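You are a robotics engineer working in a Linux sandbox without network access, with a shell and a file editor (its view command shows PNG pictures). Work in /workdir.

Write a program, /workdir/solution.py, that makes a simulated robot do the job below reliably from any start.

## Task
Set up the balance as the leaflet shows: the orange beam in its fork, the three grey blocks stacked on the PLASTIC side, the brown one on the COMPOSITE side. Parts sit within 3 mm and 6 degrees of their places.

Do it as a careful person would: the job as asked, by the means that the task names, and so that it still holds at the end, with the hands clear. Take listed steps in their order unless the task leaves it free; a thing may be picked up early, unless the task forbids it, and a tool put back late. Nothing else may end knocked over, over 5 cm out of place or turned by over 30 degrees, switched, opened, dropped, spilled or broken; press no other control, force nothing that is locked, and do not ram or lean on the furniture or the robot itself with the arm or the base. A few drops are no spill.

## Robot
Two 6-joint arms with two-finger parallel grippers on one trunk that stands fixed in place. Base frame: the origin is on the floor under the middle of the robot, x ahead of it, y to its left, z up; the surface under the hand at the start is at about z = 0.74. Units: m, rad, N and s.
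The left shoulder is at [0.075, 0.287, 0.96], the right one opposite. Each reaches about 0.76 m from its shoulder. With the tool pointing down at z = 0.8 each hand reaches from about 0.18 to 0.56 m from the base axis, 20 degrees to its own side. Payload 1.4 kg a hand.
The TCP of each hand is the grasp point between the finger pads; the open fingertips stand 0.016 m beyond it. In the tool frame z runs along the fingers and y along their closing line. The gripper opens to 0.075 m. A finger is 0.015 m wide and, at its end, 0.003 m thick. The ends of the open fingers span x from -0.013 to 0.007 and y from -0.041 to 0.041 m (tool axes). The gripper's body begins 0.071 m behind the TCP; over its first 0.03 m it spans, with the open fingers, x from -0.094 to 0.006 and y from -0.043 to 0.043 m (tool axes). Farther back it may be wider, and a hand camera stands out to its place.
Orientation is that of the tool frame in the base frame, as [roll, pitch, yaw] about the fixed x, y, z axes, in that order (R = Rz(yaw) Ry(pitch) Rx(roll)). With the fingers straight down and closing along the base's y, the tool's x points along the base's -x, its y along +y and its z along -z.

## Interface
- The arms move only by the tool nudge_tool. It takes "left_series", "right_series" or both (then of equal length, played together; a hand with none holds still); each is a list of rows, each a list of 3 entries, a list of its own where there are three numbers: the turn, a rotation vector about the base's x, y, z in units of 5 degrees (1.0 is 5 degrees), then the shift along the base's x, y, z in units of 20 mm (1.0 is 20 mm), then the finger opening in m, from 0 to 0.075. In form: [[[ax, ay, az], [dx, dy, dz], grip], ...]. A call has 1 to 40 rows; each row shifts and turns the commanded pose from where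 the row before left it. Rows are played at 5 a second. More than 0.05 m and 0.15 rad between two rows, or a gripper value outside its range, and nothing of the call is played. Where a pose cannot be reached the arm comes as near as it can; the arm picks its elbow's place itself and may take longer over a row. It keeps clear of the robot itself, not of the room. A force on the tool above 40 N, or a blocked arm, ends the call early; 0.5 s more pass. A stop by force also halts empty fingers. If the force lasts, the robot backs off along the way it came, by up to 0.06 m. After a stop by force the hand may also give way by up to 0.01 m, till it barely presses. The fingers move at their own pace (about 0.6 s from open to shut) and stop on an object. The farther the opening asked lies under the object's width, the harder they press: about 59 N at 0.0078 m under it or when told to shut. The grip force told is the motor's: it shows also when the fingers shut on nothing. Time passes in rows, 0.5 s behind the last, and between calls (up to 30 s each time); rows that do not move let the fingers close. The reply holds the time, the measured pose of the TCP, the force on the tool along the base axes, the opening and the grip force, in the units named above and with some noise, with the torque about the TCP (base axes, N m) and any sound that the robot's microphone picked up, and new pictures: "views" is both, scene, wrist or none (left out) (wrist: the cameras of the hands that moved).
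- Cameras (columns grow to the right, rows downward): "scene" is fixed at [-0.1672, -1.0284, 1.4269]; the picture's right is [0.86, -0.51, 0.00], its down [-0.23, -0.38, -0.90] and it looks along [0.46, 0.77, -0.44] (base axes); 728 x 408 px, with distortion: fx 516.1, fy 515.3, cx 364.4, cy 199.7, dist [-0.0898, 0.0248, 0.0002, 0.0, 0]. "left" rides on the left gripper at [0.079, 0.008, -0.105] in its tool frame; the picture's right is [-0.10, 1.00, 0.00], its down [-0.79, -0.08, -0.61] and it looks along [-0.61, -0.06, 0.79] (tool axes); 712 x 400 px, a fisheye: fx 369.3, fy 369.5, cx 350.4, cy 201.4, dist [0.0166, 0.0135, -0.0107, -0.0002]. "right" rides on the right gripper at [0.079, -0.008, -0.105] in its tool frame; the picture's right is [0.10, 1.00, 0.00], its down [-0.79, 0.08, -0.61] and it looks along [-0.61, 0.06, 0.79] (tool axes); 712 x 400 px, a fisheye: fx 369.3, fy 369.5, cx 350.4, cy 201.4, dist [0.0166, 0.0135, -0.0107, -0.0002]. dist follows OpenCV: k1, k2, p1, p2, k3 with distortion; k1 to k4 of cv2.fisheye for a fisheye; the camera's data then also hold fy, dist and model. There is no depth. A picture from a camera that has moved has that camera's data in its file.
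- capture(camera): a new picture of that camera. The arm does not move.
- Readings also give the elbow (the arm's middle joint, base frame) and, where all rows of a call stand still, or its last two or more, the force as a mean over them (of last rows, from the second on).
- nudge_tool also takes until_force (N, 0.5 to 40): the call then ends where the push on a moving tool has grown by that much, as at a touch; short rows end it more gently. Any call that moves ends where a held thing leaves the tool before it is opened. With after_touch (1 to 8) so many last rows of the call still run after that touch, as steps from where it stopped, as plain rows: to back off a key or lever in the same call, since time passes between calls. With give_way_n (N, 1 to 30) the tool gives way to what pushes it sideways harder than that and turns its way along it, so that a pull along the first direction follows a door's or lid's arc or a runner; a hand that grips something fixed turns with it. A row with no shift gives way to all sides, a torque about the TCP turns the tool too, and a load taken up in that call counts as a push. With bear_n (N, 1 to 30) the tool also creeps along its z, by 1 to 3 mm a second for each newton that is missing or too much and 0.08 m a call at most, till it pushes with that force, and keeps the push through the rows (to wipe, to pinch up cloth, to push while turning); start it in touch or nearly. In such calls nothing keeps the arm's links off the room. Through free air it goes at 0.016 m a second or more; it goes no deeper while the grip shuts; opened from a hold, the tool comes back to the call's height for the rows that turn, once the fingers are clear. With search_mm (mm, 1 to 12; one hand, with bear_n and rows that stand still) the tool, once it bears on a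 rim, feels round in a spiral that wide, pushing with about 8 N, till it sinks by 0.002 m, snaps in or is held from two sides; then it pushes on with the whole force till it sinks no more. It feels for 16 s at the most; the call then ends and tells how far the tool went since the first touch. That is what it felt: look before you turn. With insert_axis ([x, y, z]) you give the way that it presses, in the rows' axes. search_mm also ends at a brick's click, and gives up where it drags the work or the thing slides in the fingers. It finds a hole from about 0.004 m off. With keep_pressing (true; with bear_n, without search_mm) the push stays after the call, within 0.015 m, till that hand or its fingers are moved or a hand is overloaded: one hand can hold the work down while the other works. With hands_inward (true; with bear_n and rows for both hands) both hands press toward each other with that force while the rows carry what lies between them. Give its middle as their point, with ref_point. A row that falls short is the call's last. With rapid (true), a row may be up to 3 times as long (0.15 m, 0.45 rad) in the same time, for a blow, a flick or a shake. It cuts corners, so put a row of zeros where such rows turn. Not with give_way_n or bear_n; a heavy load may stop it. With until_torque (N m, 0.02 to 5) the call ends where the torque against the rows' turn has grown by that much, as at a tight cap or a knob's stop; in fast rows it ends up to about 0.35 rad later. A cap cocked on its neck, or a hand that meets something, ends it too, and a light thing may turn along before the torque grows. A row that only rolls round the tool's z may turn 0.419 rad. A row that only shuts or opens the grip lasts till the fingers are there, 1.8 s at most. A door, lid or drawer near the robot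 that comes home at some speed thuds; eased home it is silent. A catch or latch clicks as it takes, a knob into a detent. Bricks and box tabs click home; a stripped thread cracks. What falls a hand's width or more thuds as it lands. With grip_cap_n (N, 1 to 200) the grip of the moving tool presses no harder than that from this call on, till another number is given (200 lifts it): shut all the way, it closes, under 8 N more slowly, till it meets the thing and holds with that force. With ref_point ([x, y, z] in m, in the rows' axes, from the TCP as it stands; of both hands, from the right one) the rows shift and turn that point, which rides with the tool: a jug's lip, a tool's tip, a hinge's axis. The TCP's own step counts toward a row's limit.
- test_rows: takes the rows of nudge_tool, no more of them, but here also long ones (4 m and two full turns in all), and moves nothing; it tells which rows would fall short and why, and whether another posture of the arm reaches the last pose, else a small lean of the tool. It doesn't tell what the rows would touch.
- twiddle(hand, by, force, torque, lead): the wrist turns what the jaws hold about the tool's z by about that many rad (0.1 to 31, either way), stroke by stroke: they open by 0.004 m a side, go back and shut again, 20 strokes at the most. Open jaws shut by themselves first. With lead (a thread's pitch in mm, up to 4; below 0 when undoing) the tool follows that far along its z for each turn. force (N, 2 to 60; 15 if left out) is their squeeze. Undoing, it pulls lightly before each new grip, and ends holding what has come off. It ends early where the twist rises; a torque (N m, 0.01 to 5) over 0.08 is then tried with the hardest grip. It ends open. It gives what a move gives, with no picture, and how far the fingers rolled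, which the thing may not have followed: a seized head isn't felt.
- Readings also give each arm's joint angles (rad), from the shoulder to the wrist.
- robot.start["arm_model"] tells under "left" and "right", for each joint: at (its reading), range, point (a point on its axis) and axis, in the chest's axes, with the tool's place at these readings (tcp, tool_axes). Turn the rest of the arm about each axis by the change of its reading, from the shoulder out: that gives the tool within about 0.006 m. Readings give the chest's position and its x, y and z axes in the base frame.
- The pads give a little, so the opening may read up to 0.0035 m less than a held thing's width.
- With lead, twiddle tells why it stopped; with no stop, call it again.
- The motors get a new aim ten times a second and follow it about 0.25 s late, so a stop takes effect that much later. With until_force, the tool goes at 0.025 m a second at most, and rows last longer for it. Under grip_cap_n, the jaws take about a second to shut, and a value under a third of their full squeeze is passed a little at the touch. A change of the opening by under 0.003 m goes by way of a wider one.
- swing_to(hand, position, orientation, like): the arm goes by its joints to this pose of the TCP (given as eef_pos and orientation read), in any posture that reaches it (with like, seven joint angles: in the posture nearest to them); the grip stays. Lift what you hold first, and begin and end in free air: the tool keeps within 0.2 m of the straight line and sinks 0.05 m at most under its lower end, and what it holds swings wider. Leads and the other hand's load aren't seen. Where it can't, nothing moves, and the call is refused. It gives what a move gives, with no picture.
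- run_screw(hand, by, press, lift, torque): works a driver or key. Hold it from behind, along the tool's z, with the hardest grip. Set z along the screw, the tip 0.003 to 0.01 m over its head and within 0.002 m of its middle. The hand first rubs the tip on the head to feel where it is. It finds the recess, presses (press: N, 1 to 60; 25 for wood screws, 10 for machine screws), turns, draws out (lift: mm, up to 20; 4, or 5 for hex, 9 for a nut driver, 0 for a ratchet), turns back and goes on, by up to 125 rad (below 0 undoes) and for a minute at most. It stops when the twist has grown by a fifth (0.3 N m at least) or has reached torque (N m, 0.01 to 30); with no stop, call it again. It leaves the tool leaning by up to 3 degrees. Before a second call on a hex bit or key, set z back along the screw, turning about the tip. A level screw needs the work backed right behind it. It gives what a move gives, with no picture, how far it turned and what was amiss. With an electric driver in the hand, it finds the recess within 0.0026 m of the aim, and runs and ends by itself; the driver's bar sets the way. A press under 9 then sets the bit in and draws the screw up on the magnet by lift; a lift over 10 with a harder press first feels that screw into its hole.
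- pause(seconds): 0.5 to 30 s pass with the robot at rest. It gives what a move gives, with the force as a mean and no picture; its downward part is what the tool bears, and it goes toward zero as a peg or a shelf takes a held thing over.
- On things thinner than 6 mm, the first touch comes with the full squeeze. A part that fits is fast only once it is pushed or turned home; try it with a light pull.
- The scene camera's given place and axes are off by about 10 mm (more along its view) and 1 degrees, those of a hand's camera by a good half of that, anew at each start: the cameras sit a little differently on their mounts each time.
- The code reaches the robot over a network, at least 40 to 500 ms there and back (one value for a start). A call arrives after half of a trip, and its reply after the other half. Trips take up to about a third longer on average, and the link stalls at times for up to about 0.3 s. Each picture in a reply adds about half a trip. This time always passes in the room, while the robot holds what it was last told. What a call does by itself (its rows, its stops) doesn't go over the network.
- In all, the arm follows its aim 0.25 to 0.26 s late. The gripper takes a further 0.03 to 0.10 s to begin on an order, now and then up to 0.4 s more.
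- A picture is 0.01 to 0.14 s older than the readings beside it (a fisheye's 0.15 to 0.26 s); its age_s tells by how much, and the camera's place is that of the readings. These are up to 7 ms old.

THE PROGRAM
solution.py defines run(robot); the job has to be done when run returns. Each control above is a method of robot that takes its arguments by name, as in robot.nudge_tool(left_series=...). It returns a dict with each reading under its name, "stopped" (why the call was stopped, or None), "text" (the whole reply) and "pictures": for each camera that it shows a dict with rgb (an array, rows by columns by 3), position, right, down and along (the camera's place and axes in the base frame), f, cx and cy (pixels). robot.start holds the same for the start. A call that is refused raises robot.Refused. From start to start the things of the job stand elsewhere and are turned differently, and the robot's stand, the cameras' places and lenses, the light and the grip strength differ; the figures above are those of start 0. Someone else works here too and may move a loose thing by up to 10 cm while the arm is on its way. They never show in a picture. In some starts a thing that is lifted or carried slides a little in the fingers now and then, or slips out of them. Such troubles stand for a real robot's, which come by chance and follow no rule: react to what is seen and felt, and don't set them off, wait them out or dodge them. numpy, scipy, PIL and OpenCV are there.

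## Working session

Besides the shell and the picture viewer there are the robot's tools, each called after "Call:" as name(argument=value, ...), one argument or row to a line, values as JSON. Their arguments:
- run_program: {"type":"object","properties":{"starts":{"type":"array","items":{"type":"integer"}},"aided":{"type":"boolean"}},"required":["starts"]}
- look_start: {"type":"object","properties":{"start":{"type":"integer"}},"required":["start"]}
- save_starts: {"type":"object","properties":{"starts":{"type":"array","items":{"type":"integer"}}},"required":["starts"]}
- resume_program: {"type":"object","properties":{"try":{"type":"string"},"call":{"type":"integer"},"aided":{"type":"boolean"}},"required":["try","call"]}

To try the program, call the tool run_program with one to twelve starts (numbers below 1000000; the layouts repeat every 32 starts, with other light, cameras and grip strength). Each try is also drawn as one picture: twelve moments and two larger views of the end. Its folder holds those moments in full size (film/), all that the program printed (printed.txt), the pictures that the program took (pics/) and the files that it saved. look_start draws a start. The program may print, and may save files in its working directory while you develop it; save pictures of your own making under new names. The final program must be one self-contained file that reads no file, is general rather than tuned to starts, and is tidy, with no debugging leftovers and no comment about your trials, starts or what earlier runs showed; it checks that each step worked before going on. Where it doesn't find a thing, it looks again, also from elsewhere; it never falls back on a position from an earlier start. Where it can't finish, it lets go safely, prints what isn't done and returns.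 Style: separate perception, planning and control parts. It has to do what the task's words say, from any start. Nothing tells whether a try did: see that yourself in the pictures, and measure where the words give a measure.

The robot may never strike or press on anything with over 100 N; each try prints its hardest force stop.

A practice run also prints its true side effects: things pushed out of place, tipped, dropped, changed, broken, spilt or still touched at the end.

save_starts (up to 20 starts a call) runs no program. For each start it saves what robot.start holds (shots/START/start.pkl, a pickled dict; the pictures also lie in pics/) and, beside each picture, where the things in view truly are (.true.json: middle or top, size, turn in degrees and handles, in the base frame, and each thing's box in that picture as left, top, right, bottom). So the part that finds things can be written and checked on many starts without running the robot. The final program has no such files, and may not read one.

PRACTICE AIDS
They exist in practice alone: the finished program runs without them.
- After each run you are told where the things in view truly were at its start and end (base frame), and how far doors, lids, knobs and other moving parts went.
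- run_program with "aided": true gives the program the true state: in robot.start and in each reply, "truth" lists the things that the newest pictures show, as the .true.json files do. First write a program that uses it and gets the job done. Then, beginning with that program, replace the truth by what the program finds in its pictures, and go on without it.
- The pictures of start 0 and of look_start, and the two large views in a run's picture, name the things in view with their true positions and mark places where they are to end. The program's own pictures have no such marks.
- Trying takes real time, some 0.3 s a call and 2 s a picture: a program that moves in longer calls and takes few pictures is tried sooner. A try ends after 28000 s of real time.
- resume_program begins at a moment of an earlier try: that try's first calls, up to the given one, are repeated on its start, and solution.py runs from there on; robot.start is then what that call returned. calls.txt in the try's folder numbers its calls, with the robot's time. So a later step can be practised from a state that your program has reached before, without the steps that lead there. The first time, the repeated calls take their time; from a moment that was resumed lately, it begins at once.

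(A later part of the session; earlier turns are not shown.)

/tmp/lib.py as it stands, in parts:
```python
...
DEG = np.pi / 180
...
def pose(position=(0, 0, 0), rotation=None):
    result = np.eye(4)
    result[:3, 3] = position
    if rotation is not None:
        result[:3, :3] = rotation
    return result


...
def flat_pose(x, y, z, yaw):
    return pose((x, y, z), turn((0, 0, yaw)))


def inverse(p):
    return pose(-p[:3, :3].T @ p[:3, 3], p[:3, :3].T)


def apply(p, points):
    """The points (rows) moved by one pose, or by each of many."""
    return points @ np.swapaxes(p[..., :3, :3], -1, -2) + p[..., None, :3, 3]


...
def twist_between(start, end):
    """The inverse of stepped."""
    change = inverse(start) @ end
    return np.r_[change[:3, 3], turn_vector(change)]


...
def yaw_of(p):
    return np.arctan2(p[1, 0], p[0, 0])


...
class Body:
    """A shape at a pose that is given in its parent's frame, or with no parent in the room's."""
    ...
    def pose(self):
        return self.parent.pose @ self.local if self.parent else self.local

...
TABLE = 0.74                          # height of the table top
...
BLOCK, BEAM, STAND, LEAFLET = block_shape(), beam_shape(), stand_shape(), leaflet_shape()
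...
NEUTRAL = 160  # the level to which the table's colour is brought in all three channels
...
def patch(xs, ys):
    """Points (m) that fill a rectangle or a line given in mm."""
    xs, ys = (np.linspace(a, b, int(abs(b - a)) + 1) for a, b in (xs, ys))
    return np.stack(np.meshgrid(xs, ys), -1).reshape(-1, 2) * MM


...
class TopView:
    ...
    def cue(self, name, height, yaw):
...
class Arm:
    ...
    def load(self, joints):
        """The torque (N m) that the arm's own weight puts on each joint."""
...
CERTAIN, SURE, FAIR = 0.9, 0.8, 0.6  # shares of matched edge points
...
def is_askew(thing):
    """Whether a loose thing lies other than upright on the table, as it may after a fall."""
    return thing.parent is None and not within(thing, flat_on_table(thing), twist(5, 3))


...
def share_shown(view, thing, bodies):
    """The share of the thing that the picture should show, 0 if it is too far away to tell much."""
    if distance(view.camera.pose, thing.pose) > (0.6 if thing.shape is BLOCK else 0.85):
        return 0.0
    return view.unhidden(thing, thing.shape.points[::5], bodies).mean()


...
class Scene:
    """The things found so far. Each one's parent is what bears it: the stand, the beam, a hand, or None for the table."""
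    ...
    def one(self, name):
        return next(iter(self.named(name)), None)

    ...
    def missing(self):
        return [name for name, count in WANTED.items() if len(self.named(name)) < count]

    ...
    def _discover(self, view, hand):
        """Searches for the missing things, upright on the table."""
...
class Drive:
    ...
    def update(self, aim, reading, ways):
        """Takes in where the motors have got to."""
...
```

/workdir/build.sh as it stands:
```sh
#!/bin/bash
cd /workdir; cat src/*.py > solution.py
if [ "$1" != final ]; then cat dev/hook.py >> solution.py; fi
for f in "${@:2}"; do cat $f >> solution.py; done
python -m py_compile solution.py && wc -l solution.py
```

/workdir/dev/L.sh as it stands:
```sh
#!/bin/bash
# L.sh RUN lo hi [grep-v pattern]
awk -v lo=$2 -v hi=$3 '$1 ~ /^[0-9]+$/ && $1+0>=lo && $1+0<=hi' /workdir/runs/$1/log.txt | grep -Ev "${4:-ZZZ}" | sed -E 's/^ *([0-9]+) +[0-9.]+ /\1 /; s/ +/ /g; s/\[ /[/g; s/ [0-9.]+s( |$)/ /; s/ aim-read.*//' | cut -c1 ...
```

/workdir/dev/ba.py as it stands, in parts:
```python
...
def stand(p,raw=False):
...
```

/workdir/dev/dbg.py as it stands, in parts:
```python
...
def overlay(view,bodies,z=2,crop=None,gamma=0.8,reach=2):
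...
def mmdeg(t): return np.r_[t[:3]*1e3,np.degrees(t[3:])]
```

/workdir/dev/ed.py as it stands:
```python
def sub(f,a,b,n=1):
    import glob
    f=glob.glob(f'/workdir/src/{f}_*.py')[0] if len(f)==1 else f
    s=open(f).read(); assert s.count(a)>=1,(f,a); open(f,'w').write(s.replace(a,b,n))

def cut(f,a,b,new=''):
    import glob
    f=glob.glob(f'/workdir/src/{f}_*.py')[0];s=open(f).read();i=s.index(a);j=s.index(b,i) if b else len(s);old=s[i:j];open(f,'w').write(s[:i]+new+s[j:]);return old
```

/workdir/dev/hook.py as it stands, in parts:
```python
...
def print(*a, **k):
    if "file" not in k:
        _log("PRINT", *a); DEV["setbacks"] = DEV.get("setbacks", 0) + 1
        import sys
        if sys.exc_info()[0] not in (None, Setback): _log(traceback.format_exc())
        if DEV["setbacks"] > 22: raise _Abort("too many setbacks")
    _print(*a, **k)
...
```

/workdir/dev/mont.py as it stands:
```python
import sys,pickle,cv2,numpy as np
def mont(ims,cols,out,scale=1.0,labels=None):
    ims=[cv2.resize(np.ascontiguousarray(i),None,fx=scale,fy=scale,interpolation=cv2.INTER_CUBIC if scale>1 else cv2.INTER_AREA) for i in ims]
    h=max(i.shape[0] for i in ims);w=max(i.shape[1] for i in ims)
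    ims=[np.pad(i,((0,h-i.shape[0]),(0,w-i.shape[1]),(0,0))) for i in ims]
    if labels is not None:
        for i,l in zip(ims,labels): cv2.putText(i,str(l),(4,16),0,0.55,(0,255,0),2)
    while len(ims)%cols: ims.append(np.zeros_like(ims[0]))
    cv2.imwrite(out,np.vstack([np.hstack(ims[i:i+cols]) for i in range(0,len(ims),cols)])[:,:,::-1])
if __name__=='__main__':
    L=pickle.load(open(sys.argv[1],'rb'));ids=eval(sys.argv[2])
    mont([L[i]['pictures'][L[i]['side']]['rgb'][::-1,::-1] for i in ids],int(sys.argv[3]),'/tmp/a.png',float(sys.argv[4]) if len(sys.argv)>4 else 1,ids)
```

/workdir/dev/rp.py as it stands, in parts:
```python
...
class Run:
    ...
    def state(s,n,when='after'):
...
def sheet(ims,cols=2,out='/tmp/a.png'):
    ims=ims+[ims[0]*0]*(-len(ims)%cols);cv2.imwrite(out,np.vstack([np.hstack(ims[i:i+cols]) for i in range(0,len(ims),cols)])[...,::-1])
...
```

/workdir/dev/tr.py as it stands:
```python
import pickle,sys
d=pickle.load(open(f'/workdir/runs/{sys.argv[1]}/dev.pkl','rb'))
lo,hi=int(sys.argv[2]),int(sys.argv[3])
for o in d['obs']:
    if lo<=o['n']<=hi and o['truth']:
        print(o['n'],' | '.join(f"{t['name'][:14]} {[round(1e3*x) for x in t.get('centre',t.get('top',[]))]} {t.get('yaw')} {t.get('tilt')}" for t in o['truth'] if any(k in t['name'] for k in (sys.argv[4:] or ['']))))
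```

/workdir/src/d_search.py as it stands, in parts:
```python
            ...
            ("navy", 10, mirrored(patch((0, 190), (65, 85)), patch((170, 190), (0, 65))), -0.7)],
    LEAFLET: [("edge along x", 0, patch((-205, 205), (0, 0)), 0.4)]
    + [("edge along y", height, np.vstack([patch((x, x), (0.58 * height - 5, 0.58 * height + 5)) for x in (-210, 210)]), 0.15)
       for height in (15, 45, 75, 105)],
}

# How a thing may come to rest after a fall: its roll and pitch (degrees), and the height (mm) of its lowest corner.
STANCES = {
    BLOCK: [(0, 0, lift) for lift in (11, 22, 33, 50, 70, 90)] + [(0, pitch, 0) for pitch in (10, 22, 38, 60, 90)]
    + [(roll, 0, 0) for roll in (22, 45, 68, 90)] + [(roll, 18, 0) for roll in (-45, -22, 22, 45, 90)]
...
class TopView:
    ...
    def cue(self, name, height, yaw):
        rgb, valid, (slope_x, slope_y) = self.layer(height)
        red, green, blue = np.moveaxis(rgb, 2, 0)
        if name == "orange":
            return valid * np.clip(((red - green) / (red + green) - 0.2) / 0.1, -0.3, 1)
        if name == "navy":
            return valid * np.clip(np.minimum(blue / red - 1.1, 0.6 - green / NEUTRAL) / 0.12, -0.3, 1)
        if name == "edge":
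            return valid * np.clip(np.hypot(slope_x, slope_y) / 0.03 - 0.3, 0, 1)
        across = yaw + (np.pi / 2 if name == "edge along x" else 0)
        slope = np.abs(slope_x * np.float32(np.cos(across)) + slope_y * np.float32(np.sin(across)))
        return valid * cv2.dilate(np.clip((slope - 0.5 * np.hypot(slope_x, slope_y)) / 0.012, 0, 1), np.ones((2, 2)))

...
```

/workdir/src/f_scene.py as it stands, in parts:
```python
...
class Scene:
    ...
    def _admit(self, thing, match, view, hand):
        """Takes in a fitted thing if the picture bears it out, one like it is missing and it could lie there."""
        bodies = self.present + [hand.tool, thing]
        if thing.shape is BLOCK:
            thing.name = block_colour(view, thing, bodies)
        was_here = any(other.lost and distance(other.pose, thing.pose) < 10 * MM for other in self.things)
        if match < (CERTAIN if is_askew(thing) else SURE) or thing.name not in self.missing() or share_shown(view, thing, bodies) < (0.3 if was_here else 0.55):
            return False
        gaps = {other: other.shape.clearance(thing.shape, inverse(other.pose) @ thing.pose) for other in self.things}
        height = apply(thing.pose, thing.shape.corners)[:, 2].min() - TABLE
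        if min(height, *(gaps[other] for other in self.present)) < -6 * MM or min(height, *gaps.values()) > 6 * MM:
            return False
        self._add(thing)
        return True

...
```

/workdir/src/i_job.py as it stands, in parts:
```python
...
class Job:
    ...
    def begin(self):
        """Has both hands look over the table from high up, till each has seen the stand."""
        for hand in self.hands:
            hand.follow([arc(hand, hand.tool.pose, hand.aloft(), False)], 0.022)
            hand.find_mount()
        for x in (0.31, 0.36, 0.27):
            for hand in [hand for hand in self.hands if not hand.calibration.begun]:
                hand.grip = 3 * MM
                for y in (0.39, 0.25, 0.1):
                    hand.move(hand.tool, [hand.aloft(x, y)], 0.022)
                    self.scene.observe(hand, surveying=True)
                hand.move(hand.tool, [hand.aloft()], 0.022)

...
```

View /workdir/runs/020_start60/film.png

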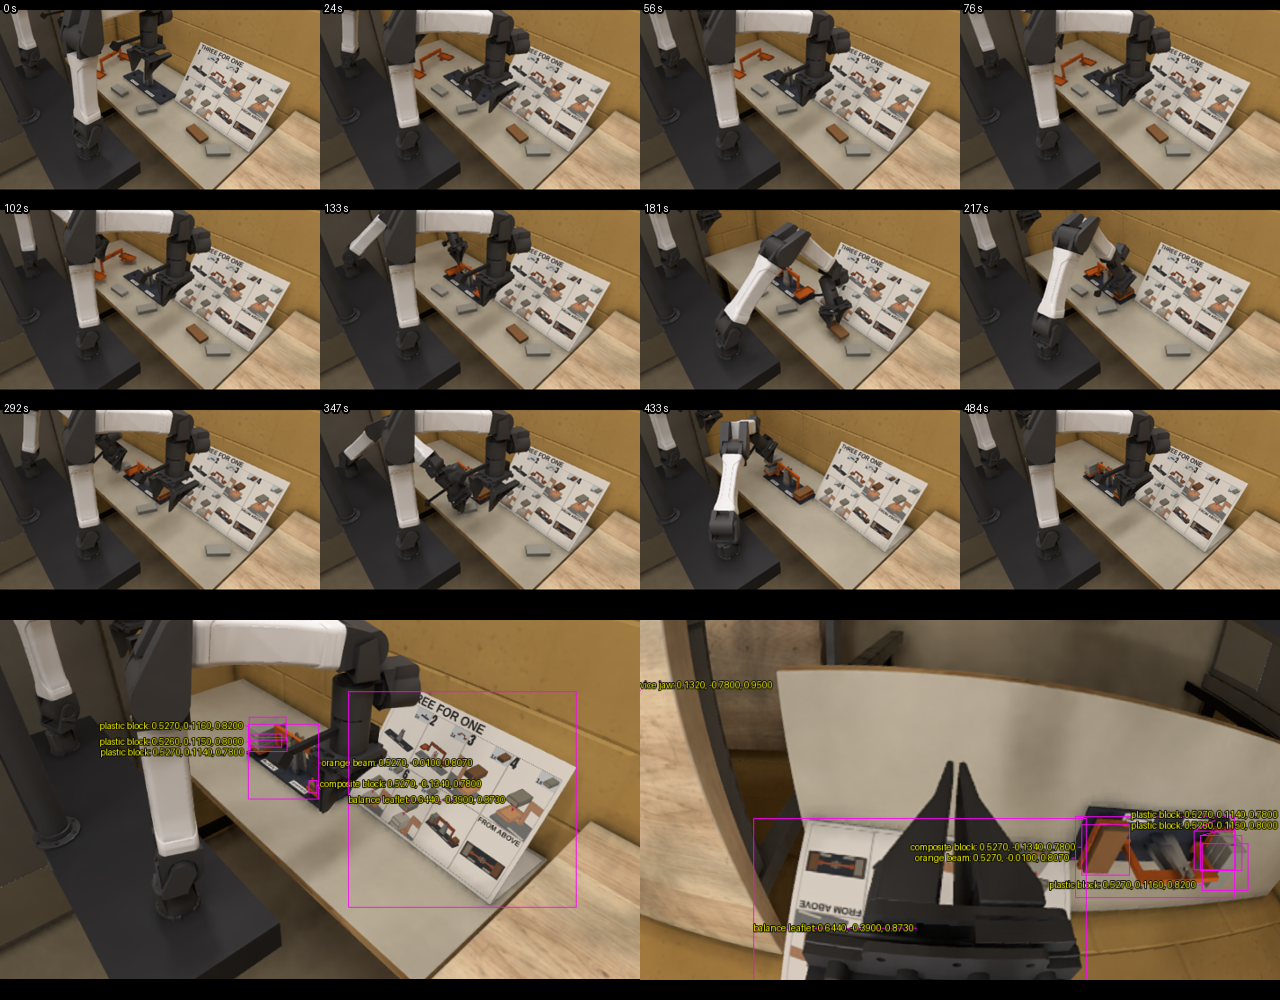

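```bash
cd /workdir && python dev/tr.py 020_start60 145 400 leaflet | awk 'NF>1{k=$4$5$6$7$8; if(k!=p)print; p=k}'; dev/L.sh 020_start60 136 176 "move|align" | cut -c1-170; grep -c . runs/020_start53/log.txt;  python dev/tr.py 020_start53 0 400 leaflet | awk 'NF>1{k=$4$5$6$7$8; if(k!=p)print; p=k}'; python - <<'EOF'
import json,glob
for s in (21,28):
    for f in glob.glob(f'/workdir/shots/{s}/pics/*true.json'):
        print(s,[ (t['name'][:12],t['centre'],t['yaw']) for t in json.load(open(f))['things'] if 'balance' in t['name']])
EOF
```

```text
147 balance leafle [646, -395, 873] -90.0 0
136 look l [1. -0.2 0.7 0. 0.1 0.1] st:0.94/399 gr:0.99/142 br:1.00/72 be:0.98/305 | beam [-0.1 -0.5 0.3 0.2 3.8 0. ]
136 review 4 placed be[-0.1 -0.5 0.3 0.2 3.8 0. ] br[-0.5 1.2 0. -0. -0.1 0.2] gr[-0.9 -0.6 -0.1 0. -0. -0.6] gr[-1.4 0.2 -0.1 -0. -0.1 -0. ] 
136 fetch grey block 3 on the PLASTIC tray
136 choose_pick right grey at [411.4 -537.7 750. ] grasp 1 turned 180 
136 route [468.1 90.1 864.8] [468.1 90.1 864.8] [289.6 377.9 1001.1] -> [289.6 377.9 1001.1] 
137 route [250.7 -399.4 998.5] [250.7 -399.4 998.5] [375.2 -504.3 856.2] -> [375.2 -504.3 806.2] 
140 look r [-2.5 -0.8 -3.2 -0.2 0.7 0.3] gr:0.98/103 
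142 look r [1.4 0.3 2.5 -0.1 -0.4 0. ] gr:0.96/142 
144 look r [0.4 0. 0.6 -0. -0.2 0. ] gr:0.97/102 
144 take right grey 
145 shut 43.6 
147 look r [0. -0. 0. -0. 0. 0.] gr:0.97/86 inhand [-0.5 0.1 1.3 0.1 -0.8 -0.1]
147 deliver right grey block 3 on the PLASTIC tray
147 route [388. -519.7 786.6] [388. -519.7 906.6] [480.7 91.6 906.6] -> [480.7 91.6 867. ] 
150 look r [0.8 -0.3 -0. 0.4 -0.3 -0.4] st:0.92/213 gr:1.00/83 gr:0.99/88 br:1.00/51 be:0.97/200 | beam [0.3 0.3 0.2 -0.1 3.9 0.1] inhand [-0.4 0.1 1.2 0. -0.3 -0.2]
154 look r [1.4 0.1 1.1 0.1 0.1 -0.2] st:0.96/297 gr:1.00/87 gr:0.97/88 br:1.00/41 be:0.95/273 | beam [0.1 0.1 0.2 -0. 3.8 -0.1] load [-1.3 -2. 21.4 -0.8 0.4 -0.1] inhand
156 look r [-1.3 0.5 -0.9 -0.1 -0.1 0.1] st:0.95/276 gr:1.00/102 gr:0.91/88 br:1.00/40 be:0.98/267 | beam [0.1 0.2 0.2 -0.2 3.8 -0. ] load [1.2 1.1 29. -0.4 -0.2 -0.2] in
158 look r [1.3 -0.3 1.1 0.2 0.2 -0. ] st:0.93/291 gr:0.97/91 gr:0.93/88 br:1.00/39 be:0.96/273 | beam [0. -0.2 0.3 0.1 3.8 -0. ] load [0. -1.1 22.4 -0.7 0.4 -0.3] inhand
158 put_on_stack right grey beam 
160 look r [-0.6 0.7 -1.1 -0.2 -0.1 0. ] st:0.96/315 gr:1.00/70 gr:0.96/85 br:1.00/33 be:0.98/280 | beam [-0.1 -0.4 0.2 0.1 3.8 0. ] load [0.8 -0.3 9.7 -0.1 0.4 -0.4] inh
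162 look r [-0.5 -0.6 0.2 0.1 -0.1 0.1] st:0.96/318 gr:1.00/66 gr:0.95/85 br:1.00/32 be:0.98/282 | beam [-0. -0.3 0.2 0. 3.9 0.1] load [0.7 -0.5 7.9 -0.1 0.5 -0.6] inhand
164 look r [0.9 -0.3 1.1 0.1 0.1 -0.1] st:0.95/323 gr:1.00/54 gr:0.95/85 br:1.00/24 be:1.00/262 | beam [-0.1 -0.3 0.3 -0. 3.6 0.1] load [0.9 0.5 0.9 0.2 -0. 0. ] inhand [
168 look r [-0.2 -0.2 -0. 0. -0. 0. ] st:0.98/363 gr:1.00/54 gr:0.95/85 br:1.00/24 be:0.97/259 | beam [-0.3 -0.2 0.3 -0.1 -0.3 0.1] load [0.3 0.6 1.1 0.5 -0.2 0.3] inhand
168 release right grey beam 
169 let_go 69.6 
171 look r [-0.2 -0.2 0.1 -0. 0.1 0.1] st:0.94/297 gr:1.00/142 br:1.00/64 be:0.95/292 | beam [0.1 0.7 0.1 -0.2 -0. -0. ]
171 review 5 placed be[0.1 0.7 0.1 -0.2 -0. -0. ] br[-0.1 0.9 0. -0. -0.1 0.6] gr[-0.9 -0.6 -0.1 0. -0. -0.6] gr[-2.1 0.2 0. 0. 0. -0.1] gr[0.8 1.2 -0. -0.1 0.1 1.1] 
171 inspect grey
171 route [463.5 89.1 872.5] [463.5 89.1 872.5] [429.9 21.5 939.7] -> [429.9 21.5 939.7] 
171 route [463.5 89.1 872.5] [463.5 89.1 872.5] [429.9 21.5 939.7] -> [429.9 21.5 939.7] 
174 look r [0.6 0.2 -0.7 0.2 0.3 -0.1] st:0.89/178 gr:0.97/171 be:0.99/185 | beam [0.4 -0. 0.2 0.4 0.2 0.3]
174 review 5 placed be[0.4 -0. 0.2 0.4 0.2 0.3] br[-0.1 0.9 0. -0. -0.1 0.6] gr[-0.9 -0.6 -0.1 0. -0. -0.6] gr[-2.1 0.2 0. 0. 0. -0.1] gr[-0.5 0.5 -0. 0.1 -0.2 -0.1] 
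174 wind_up
174 route [427.4 18.9 937.3] [427.4 18.9 937.3] [249.4 -400.6 1000.2] -> [249.4 -400.6 1000.2] 
175 END 5 be[0.4 -0. 0.2 0.4 0.2 0.3] br[-0.1 0.9 0. -0. -0.1 0.6] gr[-0.9 -0.6 -0.1 0. -0. -0.6] gr[-2.1 0.2 0. 0. 0. -0.1] gr[-0.5 0.5 -0. 0.1 -0.2 -0.1]
409
6 balance leafle [644, -349, 873] -89.0 0
21 [('balance stan', [0.577, 0.04, 0.796], -90.0), ('balance leaf', [0.644, -0.349, 0.873], -89.0)]
21 [('balance stan', [0.577, 0.04, 0.796], -90.0), ('balance leaf', [0.644, -0.349, 0.873], -89.0)]
21 [('balance stan', [0.577, 0.04, 0.796], -90.0), ('balance leaf', [0.644, -0.349, 0.873], -89.0)]
28 [('balance stan', [0.527, -0.01, 0.796], -90.0), ('balance leaf', [0.646, -0.395, 0.873], -90.0)]
28 [('balance stan', [0.527, -0.01, 0.796], -90.0), ('balance leaf', [0.646, -0.395, 0.873], -90.0)]
28 [('balance stan', [0.527, -0.01, 0.796], -90.0), ('balance leaf', [0.646, -0.395, 0.873], -90.0)]
```

```bash
cd /workdir/dev && export OMP_NUM_THREADS=1 && cat > lf.py <<'EOF'
from dbg import *
globals().update(load())
for r in sorted(glob.glob('/workdir/runs/'+sys.argv[1])):
    try: O=pickle.load(open(r+'/dev.pkl','rb'))['obs']
    except Exception: continue
    S=next((t for o in O for t in (o['truth'] or []) if 'stand' in t['name']),None);L=next((t for o in O for t in (o['truth'] or []) if 'leaflet' in t['name']),None)
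    th={t[0]:t[1] for t in O[-1]['after']['things']}
    if 'leaflet' not in th: print(r[-11:],'NO LEAFLET');continue
    T=flat_pose(*S['centre'][:2],TABLE,S['yaw']*DEG)@inverse(th['stand']);P=T@th['leaflet']
    c=apply(P,np.array([[0,.096,0]]))[0];n=next(o['n'] for o in O if any(t[0]=='leaflet' for t in o['after']['things']))
    print(r[-11:],n,np.round((c[:2]-L['centre'][:2])*1e3),'%.1f'%(np.degrees(yaw_of(P))-L['yaw']),end=' | ')
EOF
python lf.py '0[12][0789]*'
```

```text
/017_start0 8 [ 5. -8.] -0.7 | /017_start1 44 [ 20. -32.] -2.9 | 017_start10 8 [  7. -10.] -0.6 | 017_start13 15 [ 5. -6.] -0.4 | /017_start2 48 [11. -9.] -0.5 | 017_start24 10 [ 5. -7.] -0.9 | /017_start3 NO LEAFLET
/017_start5 58 [  2. -15.] -0.2 | 018_start12 NO LEAFLET
018_start18 8 [ 6. -8.] -0.5 | 018_start20 60 [ 5. -6.] 0.2 | 018_start23 46 [  5. -18.] -0.4 | /018_start4 72 [ 6. -8.] 0.3 | /018_start7 162 [  7. -16.] 0.0 | /018_start8 15 [ 5. -5.] -0.0 | /018_start9 10 [  6. -14.] 0.3 | /019_start0 8 [ 5. -8.] -0.7 | 019_start13 15 [ 5. -5.] -0.4 | 019_start14 10 [ 4. -7.] -0.3 | 019_start20 46 [  6. -24.] -0.3 | 019_start23 48 [  5. -18.] -0.4 | /019_start5 56 [  1. -23.] 0.1 | 020_start38 10 [ 7. -6.] -1.0 | 020_start43 108 [ 11. -16.] -0.9 | 020_start47 10 [  6. -13.] 0.6 | 020_start48 10 [ 5. -8.] -0.8 | 020_start49 128 [  6. -13.] -0.0 | 020_start51 10 [ 7. -7.] -0.8 | 020_start53 10 [ 5. -7.] -0.1 | 020_start54 17 [  5. -11.] 0.3 | 020_start57 10 [  9. -16.] 0.5 | 020_start58 120 [  4. -16.] -0.1 | 020_start59 62 [ 11. -15.] -0.3 | 020_start60 NO LEAFLET
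```

```bash
cd /workdir/dev && export OMP_NUM_THREADS=1 && cat v.py; cat > lf2.py <<'EOF'
from rp import *
def test(run,n):
    R=RUNS.get(run) or Run(run);RUNS[run]=R
    sc,h=R.state(n,'after');sc.things=[t for t in sc.things if t.name!='leaflet'];log=[];adm=Scene._admit
    S=next(t for o in R.obs for t in (o['truth'] or []) if 'stand' in t['name']);T=flat_pose(*S['centre'][:2],TABLE,S['yaw']*DEG)@inverse(sc.one('stand').pose)
    L=next(t for o in R.obs for t in (o['truth'] or []) if 'leaflet' in t['name']);true=inverse(T)@flat_pose(*L['centre'][:2],TABLE,L['yaw']*DEG)@pose((0,-.091,0))
    def admit(s,thing,match,view,hand):
        sh=share_shown(view,thing,s.present+[hand.tool]);r=adm(s,thing,match,view,hand)
        if thing.shape is LEAFLET: log.append((thing,match,r,sh))
        return r
    Scene._admit=admit;sc._discover(R.view,h);Scene._admit=adm
    tb=Body(LEAFLET,true);sh=share_shown(R.view,tb,sc.present+[h.tool])
    print(run,n,'true share %.2f'%sh,' '.join('[%s m%.2f sh%.2f%s]'%(np.round(mmdeg(twist_between(true,t.pose))[[0,1,5]]),m,s,' OK' if r else '') for t,m,r,s in sorted(log,key=lambda x:-x[1])[:2]))
    return np.ascontiguousarray(overlay(R.view,sc.present+[h.tool]+([] if sc.one('leaflet') else [tb]),.9,gamma=0.7))
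RUNS={}
if __name__=='__main__':
    ims=[test(a.split(':')[0],n) for a in sys.argv[1:] for n in eval(a.split(':')[1]+',')];sheet(ims,3)
EOF
python lf2.py 020_start60:10,13,15,17,51,89 020_start43:13,15,17
```

```text
from rp import *
ims=[]
for a in sys.argv[2:]:
    r,ns=a.split(':');R=Run(r)
    ims+=[R.show(n,'after',z=0.9 if sys.argv[1][0]=='3' else 1.3,plain='p' in sys.argv[1]) for n in eval(ns+',')]
sheet(ims,int(sys.argv[1][0]))
020_start60 10 true share 0.42 [[150. 277.   1.] m0.67 sh0.00] [[150. 278.   1.] m0.66 sh0.00]
020_start60 13 true share 0.47 [[ 1.  0. -0.] m0.80 sh0.45] [[ 1.  0. -0.] m0.80 sh0.45]
020_start60 15 true share 0.38 [[  25. -247.    0.] m0.57 sh0.62] [[  25. -247.    0.] m0.56 sh0.62]
020_start60 17 true share 0.60 [[104. 100.   0.] m0.56 sh0.62] [[104. 100.   1.] m0.56 sh0.62]
020_start60 51 true share 0.32 [[ 4.  9. -5.] m0.65 sh0.38] [[-233. -238.    1.] m0.13 sh0.58]
020_start60 89 true share 0.29 [[-11. 220.  -1.] m0.35 sh0.74] [[-10. 224.  -1.] m0.35 sh0.74]
020_start43 13 true share 0.52 [[-7.  1. -0.] m0.74 sh0.51] [[ 2.  1. -0.] m0.73 sh0.52]
020_start43 15 true share 0.42 [[6. 0. 0.] m0.97 sh0.45] [[  40. -248.    0.] m0.54 sh0.63]
020_start43 17 true share 0.52 [[10.  1.  0.] m0.95 sh0.53] [[185. 283.   1.] m0.63 sh0.49]
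```

View /tmp/a.png

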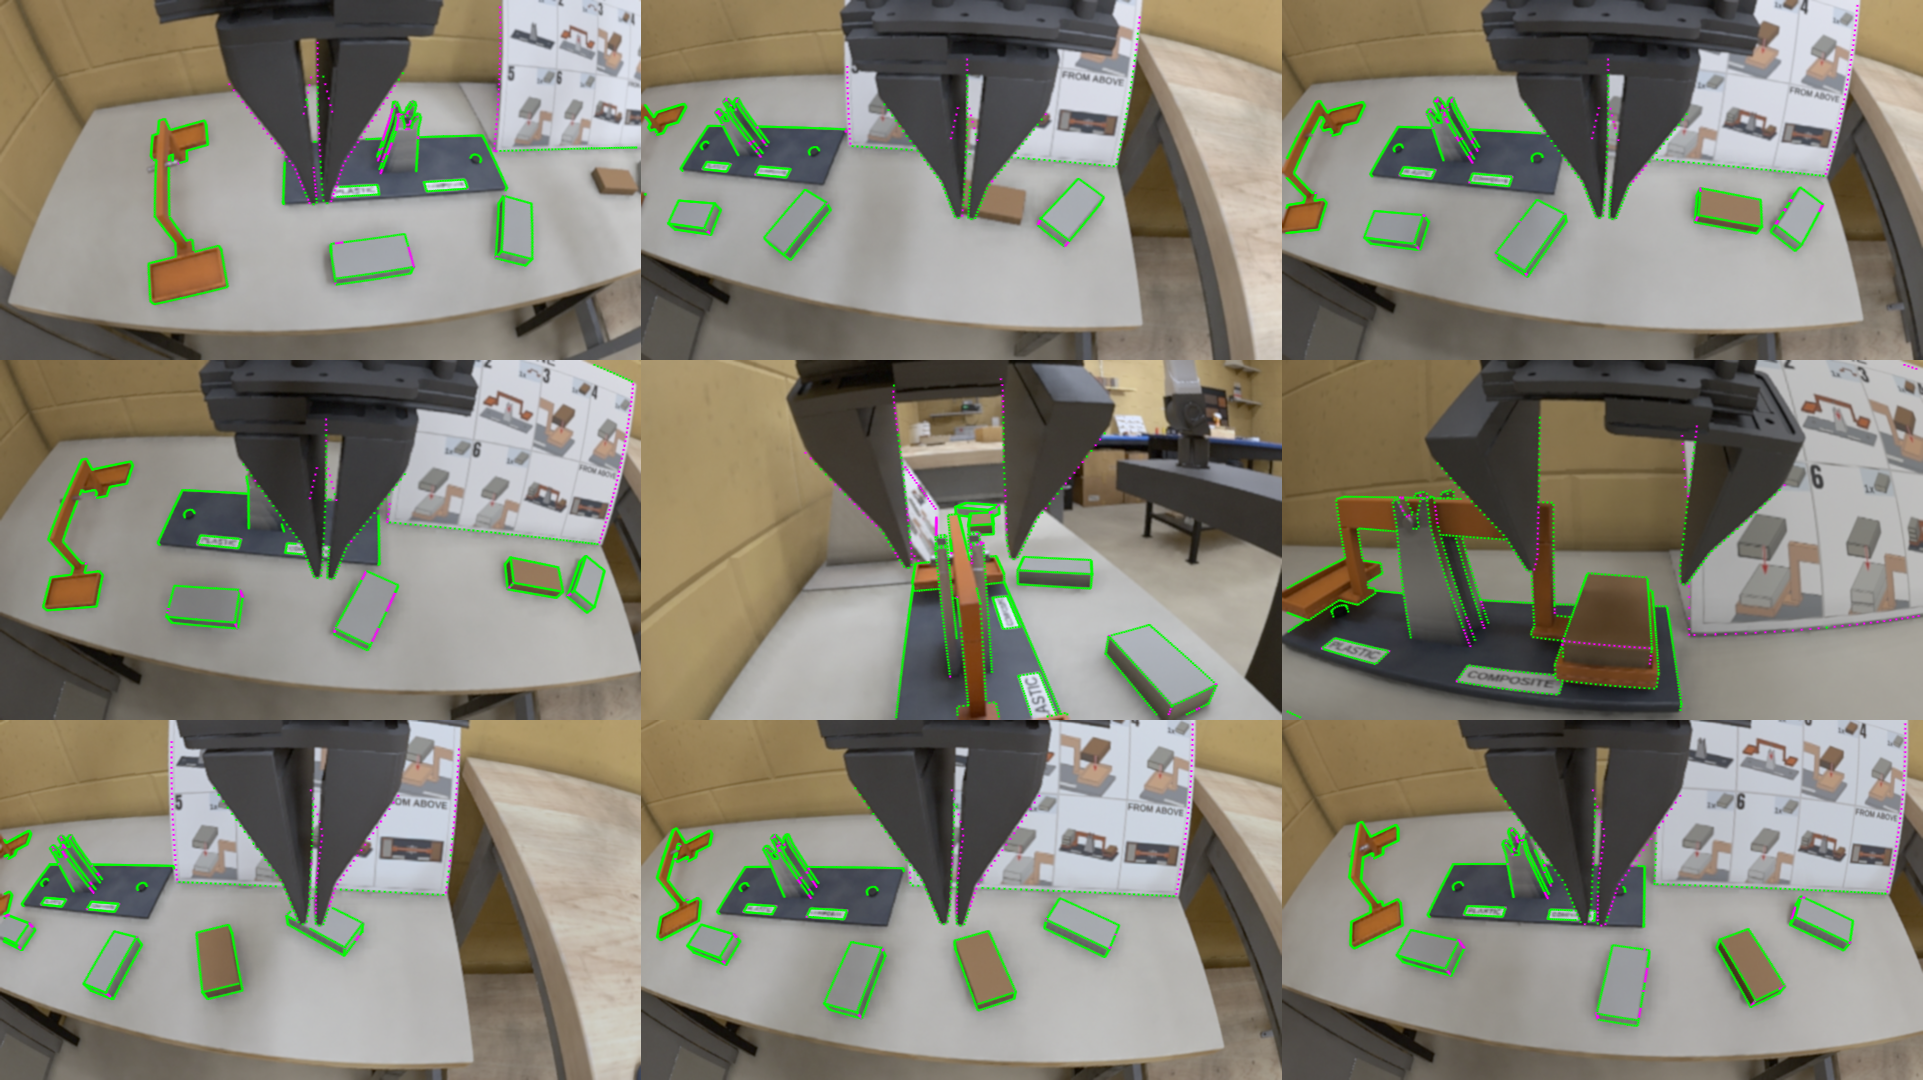

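```bash
cd /workdir && python - <<'EOF'
import sys; sys.path.insert(0,'/workdir/dev')
from ed import *
sub('d',"""    + [("edge along y", height, np.vstack([patch((x, x), (0.58 * height - 5, 0.58 * height + 5)) for x in (-210, 210)]), 0.15)
       for height in (15, 45, 75, 105)],""",
"""    + [mark for height in (15, 45, 75, 105) for y in [0.58 * height] for mark in (
        ("edge along y", height, np.vstack([patch((x, x), (y - 5, y + 5)) for x in (-210, 210)]), 0.15),
        ("print", height + 30, patch((-190, 190), (y + 7, y + 27)), 0.4))],""")
sub('d',"""        if name == "edge":
""","""        if name == "print":
            return self.cue("edge", height, yaw) - valid * np.clip(red / blue - 1.5, 0, 1)
        if name == "edge":
""")
sub('f',"""        if match < (CERTAIN if is_askew(thing) else SURE) or thing.name not in self.missing() or share_shown(view, thing, bodies) < (0.3 if was_here else 0.55):
            return False""",
"""        if (match < (CERTAIN if is_askew(thing) else SURE) or thing.name not in self.missing()
                or share_shown(view, thing, bodies) < (0.3 if was_here or thing.shape is LEAFLET else 0.55)):
            return False""")
EOF
cd dev; export OMP_NUM_THREADS=1; cat > lf3.py <<'EOF'
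from rp import *
def test(R,n):
    sc,h=R.state(n,'after');sc.things=[t for t in sc.things if t.name!='leaflet'];log=[]
    S=next(t for o in R.obs for t in (o['truth'] or []) if 'stand' in t['name']);T=flat_pose(*S['centre'][:2],TABLE,S['yaw']*DEG)@inverse(sc.one('stand').pose)
    L=next(t for o in R.obs for t in (o['truth'] or []) if 'leaflet' in t['name']);true=inverse(T)@flat_pose(*L['centre'][:2],TABLE,L['yaw']*DEG)@pose((0,-.091,0))
    sc.missing=lambda:[] if sc.one('leaflet') else ['leaflet'];adm=sc._admit
    def admit(thing,match,view,hand): log.append((np.abs(mmdeg(twist_between(true,thing.pose))[:2]).max(),match));return adm(thing,match,view,hand)
    sc._admit=admit;f=sc._discover(R.view,h);sh=share_shown(R.view,Body(LEAFLET,true),sc.present+[h.tool])
    if f: e=mmdeg(twist_between(true,f[0].pose));return '%d,%d'%(round(e[0]),round(e[1]))
    return '.' if sh<.3 else 'm%.2f'%max([m for e,m in log if e<25],default=0)
rs=sorted(glob.glob('/workdir/runs/'+sys.argv[1]))
for r in rs[int(sys.argv[2])::2]:
    R=Run(r.split('/')[-1]);print(r[-11:].replace('_start',':'),' '.join(test(R,n) for n in (6,8,10,13,15,17) if n in R.by and any(t[0]=='stand' for t in R.by[n]['after']['things'])),end=' | ',flush=True)
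EOF
python lf3.py '0[12][078]*' 0 > /tmp/1 & python lf3.py '0[12][078]*' 1 > /tmp/2; wait; cat /tmp/1 /tmp/2
```

```text
Traceback (most recent call last):
  File "/workdir/dev/lf3.py", line 13, in <module>
    R=Run(r.split('/')[-1]);print(r[-11:].replace('_start',':'),' '.join(test(R,n) for n in (6,8,10,13,15,17) if n in R.by and any(t[0]=='stand' for t in R.by[n]['after']['things'])),end=' | ',flush=True)
  File "/workdir/dev/rp.py", line 11, in __init__
    s.dir=sorted(glob.glob(f'/workdir/runs/{name}'))[-1];d=pickle.load(open(s.dir+'/dev.pkl','rb'));s.__dict__.update(d);s.by={o['n']:o for o in s.obs}
                                                                       ~~~~^^^^^^^^^^^^^^^^^^^^^^^
FileNotFoundError: [Errno 2] No such file or directory: '/workdir/runs/010_start1/dev.pkl'
Traceback (most recent call last):
  File "/workdir/dev/lf3.py", line 13, in <module>
    R=Run(r.split('/')[-1]);print(r[-11:].replace('_start',':'),' '.join(test(R,n) for n in (6,8,10,13,15,17) if n in R.by and any(t[0]=='stand' for t in R.by[n]['after']['things'])),end=' | ',flush=True)
  File "/workdir/dev/rp.py", line 11, in __init__
    s.dir=sorted(glob.glob(f'/workdir/runs/{name}'))[-1];d=pickle.load(open(s.dir+'/dev.pkl','rb'));s.__dict__.update(d);s.by={o['n']:o for o in s.obs}
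                                                                       ~~~~^^^^^^^^^^^^^^^^^^^^^^^
FileNotFoundError: [Errno 2] No such file or directory: '/workdir/runs/010_start0/dev.pkl'
```

```bash
cd /workdir/dev; export OMP_NUM_THREADS=1; sed -i "s#^rs=.*#rs=sorted(r for g in sys.argv[1].split(',') for r in glob.glob('/workdir/runs/'+g))#" lf3.py; python lf3.py '017*,018*,020*' 0 > /tmp/1 & python lf3.py '017*,018*,020*' 1 > /tmp/2; wait; cat /tmp/1 /tmp/2
```

```text
/017:0 9,1 7,0 13,1 m0.00 m0.78 m0.00 | 017:10 . 9,2 13,1 . . m0.00 | /017:2 . m0.00 6,2 m0.00 m0.00 12,1 | /017:3 . m0.00 m0.00 7,0 m0.00 m0.00 | 018:12 9,1 7,1 m0.00 m0.00 m0.00 m0.00 | 018:20 . . 9,2 m0.00 m0.00 14,3 | /018:4 . m0.00 m0.00 m0.00 m0.00 3,-1 | /018:8 . m0.00 5,0 m0.75 m0.00 12,0 | 020:38 . 7,1 5,2 . m0.00 m0.00 | 020:47 m0.00 7,1 14,1 m0.65 5,0 m0.00 | 020:49 . 7,0 m0.00 . . m0.00 | 020:53 . m0.00 7,0 m0.00 m0.00 7,0 | 020:57 . . 17,4 . m0.00 m0.00 | 020:59 . m0.00 6,0 m0.00 m0.00 m0.00 | /017:1 . 7,2 15,3 m0.00 m0.00 m0.00 | 017:13 . m0.00 4,-1 m0.74 5,0 0,0 | 017:24 . 9,1 6,0 m0.00 . m0.00 | /017:5 . m0.00 7,0 7,0 m0.00 3,-1 | 018:18 . 7,1 4,2 . m0.00 m0.00 | 018:23 . 6,1 10,2 . . m0.00 | /018:7 . m0.00 5,-1 5,0 m0.00 m0.00 | /018:9 m0.00 7,1 15,1 -8,1 m0.00 m0.00 | 020:43 . m0.00 5,0 m0.73 m0.00 10,1 | 020:48 . 8,1 6,0 m0.00 m0.00 m0.00 | 020:51 . 8,2 6,2 m0.00 m0.00 m0.00 | 020:54 . m0.00 m0.00 m0.78 m0.00 12,0 | 020:58 . m0.00 6,1 . m0.00 m0.00 | 020:60 . m0.00 m0.00 m0.00 m0.00 m0.00 | 
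```

```bash
cd /workdir && python - <<'EOF'
import sys; sys.path.insert(0,'/workdir/dev')
from ed import *
cut('d',"    LEAFLET: [","}\n\n# How a thing","""    LEAFLET: [("edge along x", 0, patch((-205, 205), (0, 0)), 1.0)]
    + [mark for height in (40, 90, 140, 190) for y in [0.58 * height] for mark in (
        ("pale", height, np.vstack([patch((x * 196, x * 208), (y, y)) for x in (-1, 1)]), 0.15),
        ("pale", height, np.vstack([patch((x * 212, x * 224), (y, y)) for x in (-1, 1)]), -0.15),
        ("pale", height, patch((-200, 200), (y, y)), 0.15), ("edge", height, patch((-200, 200), (y - 10, y + 10)), 0.3))],
""")
sub('d',"""        if name == "print":
            return self.cue("edge", height, yaw) - valid * np.clip(red / blue - 1.5, 0, 1)
""","""        if name == "pale":
            return valid * np.clip(np.minimum(1.25 - red / blue, green / NEUTRAL - 0.5) / 0.25, -1, 1)
""")
EOF
cd dev;export OMP_NUM_THREADS=1; time (python lf3.py '017*,018*,020*' 0 > /tmp/1 & python lf3.py '017*,018*,020*' 1 > /tmp/2; wait); cat /tmp/1 /tmp/2
```

```text
/017:0 m0.00 17,1 13,1 m0.00 m0.70 7,0 | 017:10 . 9,2 12,1 . . 4,3 | /017:2 . m0.00 6,2 m0.00 5,1 12,1 | /017:3 . m0.00 m0.28 7,0 9,-1 m0.00 | 018:12 8,1 7,1 9,0 m0.00 m0.00 6,1 | 018:20 . . 19,3 m0.00 6,3 3,2 | /018:4 . m0.00 m0.00 m0.00 6,0 3,-1 | /018:8 . m0.00 5,0 m0.75 5,0 12,0 | 020:38 . 7,1 5,2 . m0.00 6,2 | 020:47 m0.00 7,1 5,0 m0.00 5,0 8,0 | 020:49 . 7,0 11,1 . . 7,2 | 020:53 . m0.00 7,0 m0.00 4,0 7,0 | 020:57 . . 17,3 . m0.00 7,1 | 020:59 . m0.00 16,1 m0.00 4,0 8,0 | /017:1 . 7,2 15,3 m0.00 3,2 5,2 | 017:13 . m0.00 4,-1 m0.73 5,-1 m0.00 | 017:24 . 9,1 6,0 m0.00 . 6,1 | /017:5 . m0.00 7,0 7,0 6,-1 3,-1 | 018:18 . 7,1 14,3 . m0.00 6,3 | 018:23 . 6,1 10,2 . . 7,2 | /018:7 . m0.00 5,-1 5,0 5,-1 8,-1 | /018:9 m0.00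 7,1 15,1 m0.00 m0.00 8,1 | 020:43 . m0.00 5,0 m0.74 6,0 10,1 | 020:48 . 8,1 16,1 m0.00 m0.00 8,0 | 020:51 . 8,2 15,3 m0.00 m0.00 8,2 | 020:54 . m0.00 m0.00 m0.00 m0.00 12,0 | 020:58 . m0.73 6,1 . 6,1 8,1 | 020:60 . m0.00 6,1 m0.00 5,0 11,0 | 
real	4m8.528s
user	7m38.172s
sys	0m2.926s
```

```bash
cd /workdir && python - <<'EOF'
import sys; sys.path.insert(0,'/workdir/dev')
from ed import *
sub('i','''        """Has both hands look over the table from high up, till each has seen the stand."""''','''        """Has both hands look over the table from high up, till each has seen the stand and the leaflet's place is known."""''')
sub('i',"for hand in [hand for hand in self.hands if not hand.calibration.begun]:","for hand in [hand for hand in self.hands if not (hand.calibration.begun and self.scene.one(\"leaflet\"))]:")
EOF
dev/L.sh 020_start54 84 108 "route|align" | sed -E 's/ st:.*\| beam/ | beam/; s/ inhand.*//'; echo; dev/L.sh 020_start53 102 113 "route|align|move"| cut -c1-150; python dev/tr.py 020_start53 100 113 compo; echo; dev/L.sh 020_start38 38 46 "route|align" | cut -c1-170;  python dev/tr.py 020_start38 38 46 beam
```

```text
84 look l [-1.4 -0.2 -0.1 0.1 0.2 0.1] | beam [0.1 1.1 -0.2 -0.5 3.7 0.5]
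84 take left grey 
85 shut 43.7 
86 move [0.8 -0.6 1.2 0.2 0. 0. ]
87 look l [0.8 0.5 0.6 -0.1 -0.1 -0. ] | beam [0.1 0.9 -0.3 -0.7 3.6 0. ]
87 deliver left grey block 1 on the PLASTIC tray
89 look l [2. -0.1 -1.9 -0. 0.3 0.5] | beam [0.1 -0.1 0.4 0. 3.9 0.2]
90 move [-0.6 0.5 0.6 0. -0.5 0.3]
91 look l [-0.9 -0.9 -0.9 0.3 -0.1 -0. ] | beam [0. -0.1 0.1 -0.1 3.8 0.3] load [0.2 -0.6 27.2 0.2 -0.8 -0.4]
91 put_in_tray left grey beam 
92 move [0.4 -0.2 1. -0.2 -0.1 -0.4]
93 look l [-0.1 -0.5 0. -0.5 -0.2 0.1] | beam [0. -0. 0.1 -0.1 3.8 0.4] load [-0.6 -1.7 17.1 -3.8 4.1 -0.1]
94 move [1.2 -0.8 1.8 -0.2 -0.1 -0. ]
95 move [1.9 -1.2 1.9 -0.1 -0.3 -0. ]
96 move [-0.4 -0.8 -2. -0.1 0.1 -0.1]
97 look l [-0.1 0.5 -0.4 0.3 0.2 -0.2] | beam [-0.1 -0.1 0.2 -0. 3.6 -0.2] load [-1.3 0.4 4.9 -4.2 5.3 0.5]
98 move [-0.7 -0.1 -1. -0.3 0.3 0.1]
99 look l [0.2 0.1 0.6 -0. 0.1 0.1] | beam [-0.2 -0.2 0.3 0.2 3.8 -0.5] load [-0.4 0.8 4.8 -3.9 4.6 0.5]
100 move [1.3 -1. 2.7 -0. -0.3 -0.3]
101 look l [-0.3 0.3 -0.2 -0.1 -0.1 -0. ] | beam [-0.1 -0.2 0.1 0.1 3.9 -0.5] load [0.7 -0.8 3.8 0.3 -0.7 0.1]
101 PRINT Setback: the grey would not go to its place.
101 recover
103 move [4.6 1.1 1.9 -0.2 0.5 0.2]
104 look l [1.5 -0.1 1.4 0. 0.1 0.1] | beam [-0.2 -0.4 0.2 -0. 3.8 -0.4]
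104 deliver left grey block 1 on the PLASTIC tray
106 look l [0.3 -1. -1.1 0.1 -0.1 0.2] | beam [-0. -0.2 0.4 0. 3.9 -0.5]
107 move [0.4 -0.8 -0.1 0.2 -0.3 -0. ]
108 look l [-1.4 0.4 -1.1 0. 0.1 -0.3] | beam [-0.2 -0.4 0.1 -0.1 3.8 -0.3] load [1.7 -0.3 26.9 0.4 -0.3 0.2]
108 put_in_tray left grey beam 

102 look r [0.9 2.3 -0.9 0.1 0.5 0. ] st:0.94/343 gr:1.00/52 be:1.00/326 | beam [-0.3 0.2 0.2 0.1 0.2 0.1]
102 review 1 placed be[-0.3 0.2 0.2 0.1 0.2 0.1] 
102 fetch the brown block on the COMPOSITE tray
102 choose_pick right brown at [463.5 -213.4 750. ] grasp 0 turned 180 
105 look r [-1.5 -0.9 -0.2 -0.6 -0.8 0.2] st:0.96/304 gr:1.00/66 be:0.99/245 br:1.00/85 gr:0.98/186 | beam [-0.3 0.7 0.4 -0.1 0.6 0.1]
107 look r [-0.6 0.2 0.1 -0. -0.2 0.1] st:0.99/250 gr:0.99/103 be:1.00/226 gr:0.97/186 br:1.00/177 | beam [-0.4 0.3 -0.2 -0.1 0.3 0.2]
108 look r [-0.1 -0.3 0. 0. 0. -0.1] st:0.99/250 gr:0.99/103 be:1.00/226 gr:0.97/186 br:1.00/177 | beam [-0.4 0.2 -0. -0.1 0.3 0.2]
108 PRINT Setback: the right camera does not show the brown where it should be.
108 recover
110 look r [0.3 -0. 0.2 0. 0.2 0.1] st:0.97/284 gr:1.00/74 be:1.00/242 gr:0.94/186 br:1.00/151 | beam [-0.4 1.1 0.3 -0.1 0.7 0.1]
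110 inspect beam
113 look r [0.5 1.4 -1.8 0.4 0.4 -0.2] st:0.92/344 gr:1.00/54 be:1.00/329 | beam [-0.4 0.3 0.1 0.1 0.2 0. ]
113 review 1 placed be[-0.4 0.3 0.1 0.1 0.2 0. ] 
113 fetch the brown block on the COMPOSITE tray
113 choose_pick right brown at [450.2 -266.7 750. ] grasp 0 turned 180 
102 composite bloc [455, -197, 750] -115.0 0
105 composite bloc [455, -197, 750] -115.0 0
107 composite bloc [442, -250, 750] -112.0 0
108 composite bloc [442, -250, 750] -112.0 0
110 composite bloc [442, -250, 750] -112.0 0
113 composite bloc [442, -250, 750] -112.0 0

38 look l [0.2 0.2 0.1 0. 0.1 0. ] st:0.98/306 be:0.96/91 inhand [-0.6 -0.4 1.9 -0.9 -0.2 0. ]
39 move [-0.5 0.4 0.1 0. 0. 0.2]
40 look l [0.3 -0. 0.1 -0. -0. -0. ] st:1.00/289 be:0.98/83 inhand [-0.7 -0.4 2. -0.9 -0.3 0.1]
40 release left beam stand 
41 let_go 49.6 
42 move [0.3 1.5 -0.4 -0. -0.1 -0.1]
43 look l [0.3 -1.2 -0.3 -0. 0. 0. ] st:0.96/317 br:1.00/39 be:1.00/121 | beam [1.2 3.2 -0.3 -0. 0.3 -0.4]
43 inspect beam
46 look l [0.6 0.5 1.8 0.1 -0. 0.2] st:0.92/398 br:1.00/45 be:0.99/398 gr:1.00/142 | beam [0.1 1.1 0.1 0.2 0. -0.2]
46 review 0 placed be[0.1 1.1 0.1 0.2 0. -0.2] 
46 fetch the beam in its fork
46 choose_pick left beam at [612.1 21. 838.1] grasp 4 turned 0 
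38 orange beam [628, 39, 816] 90.0 0
40 orange beam [628, 40, 809] 90.0 0
43 orange beam [629, 40, 807] 90.0 0
46 orange beam [629, 40, 807] 90.0 0
```

```bash
cd /workdir && ./build.sh dev
```

```text
1942 solution.py
```

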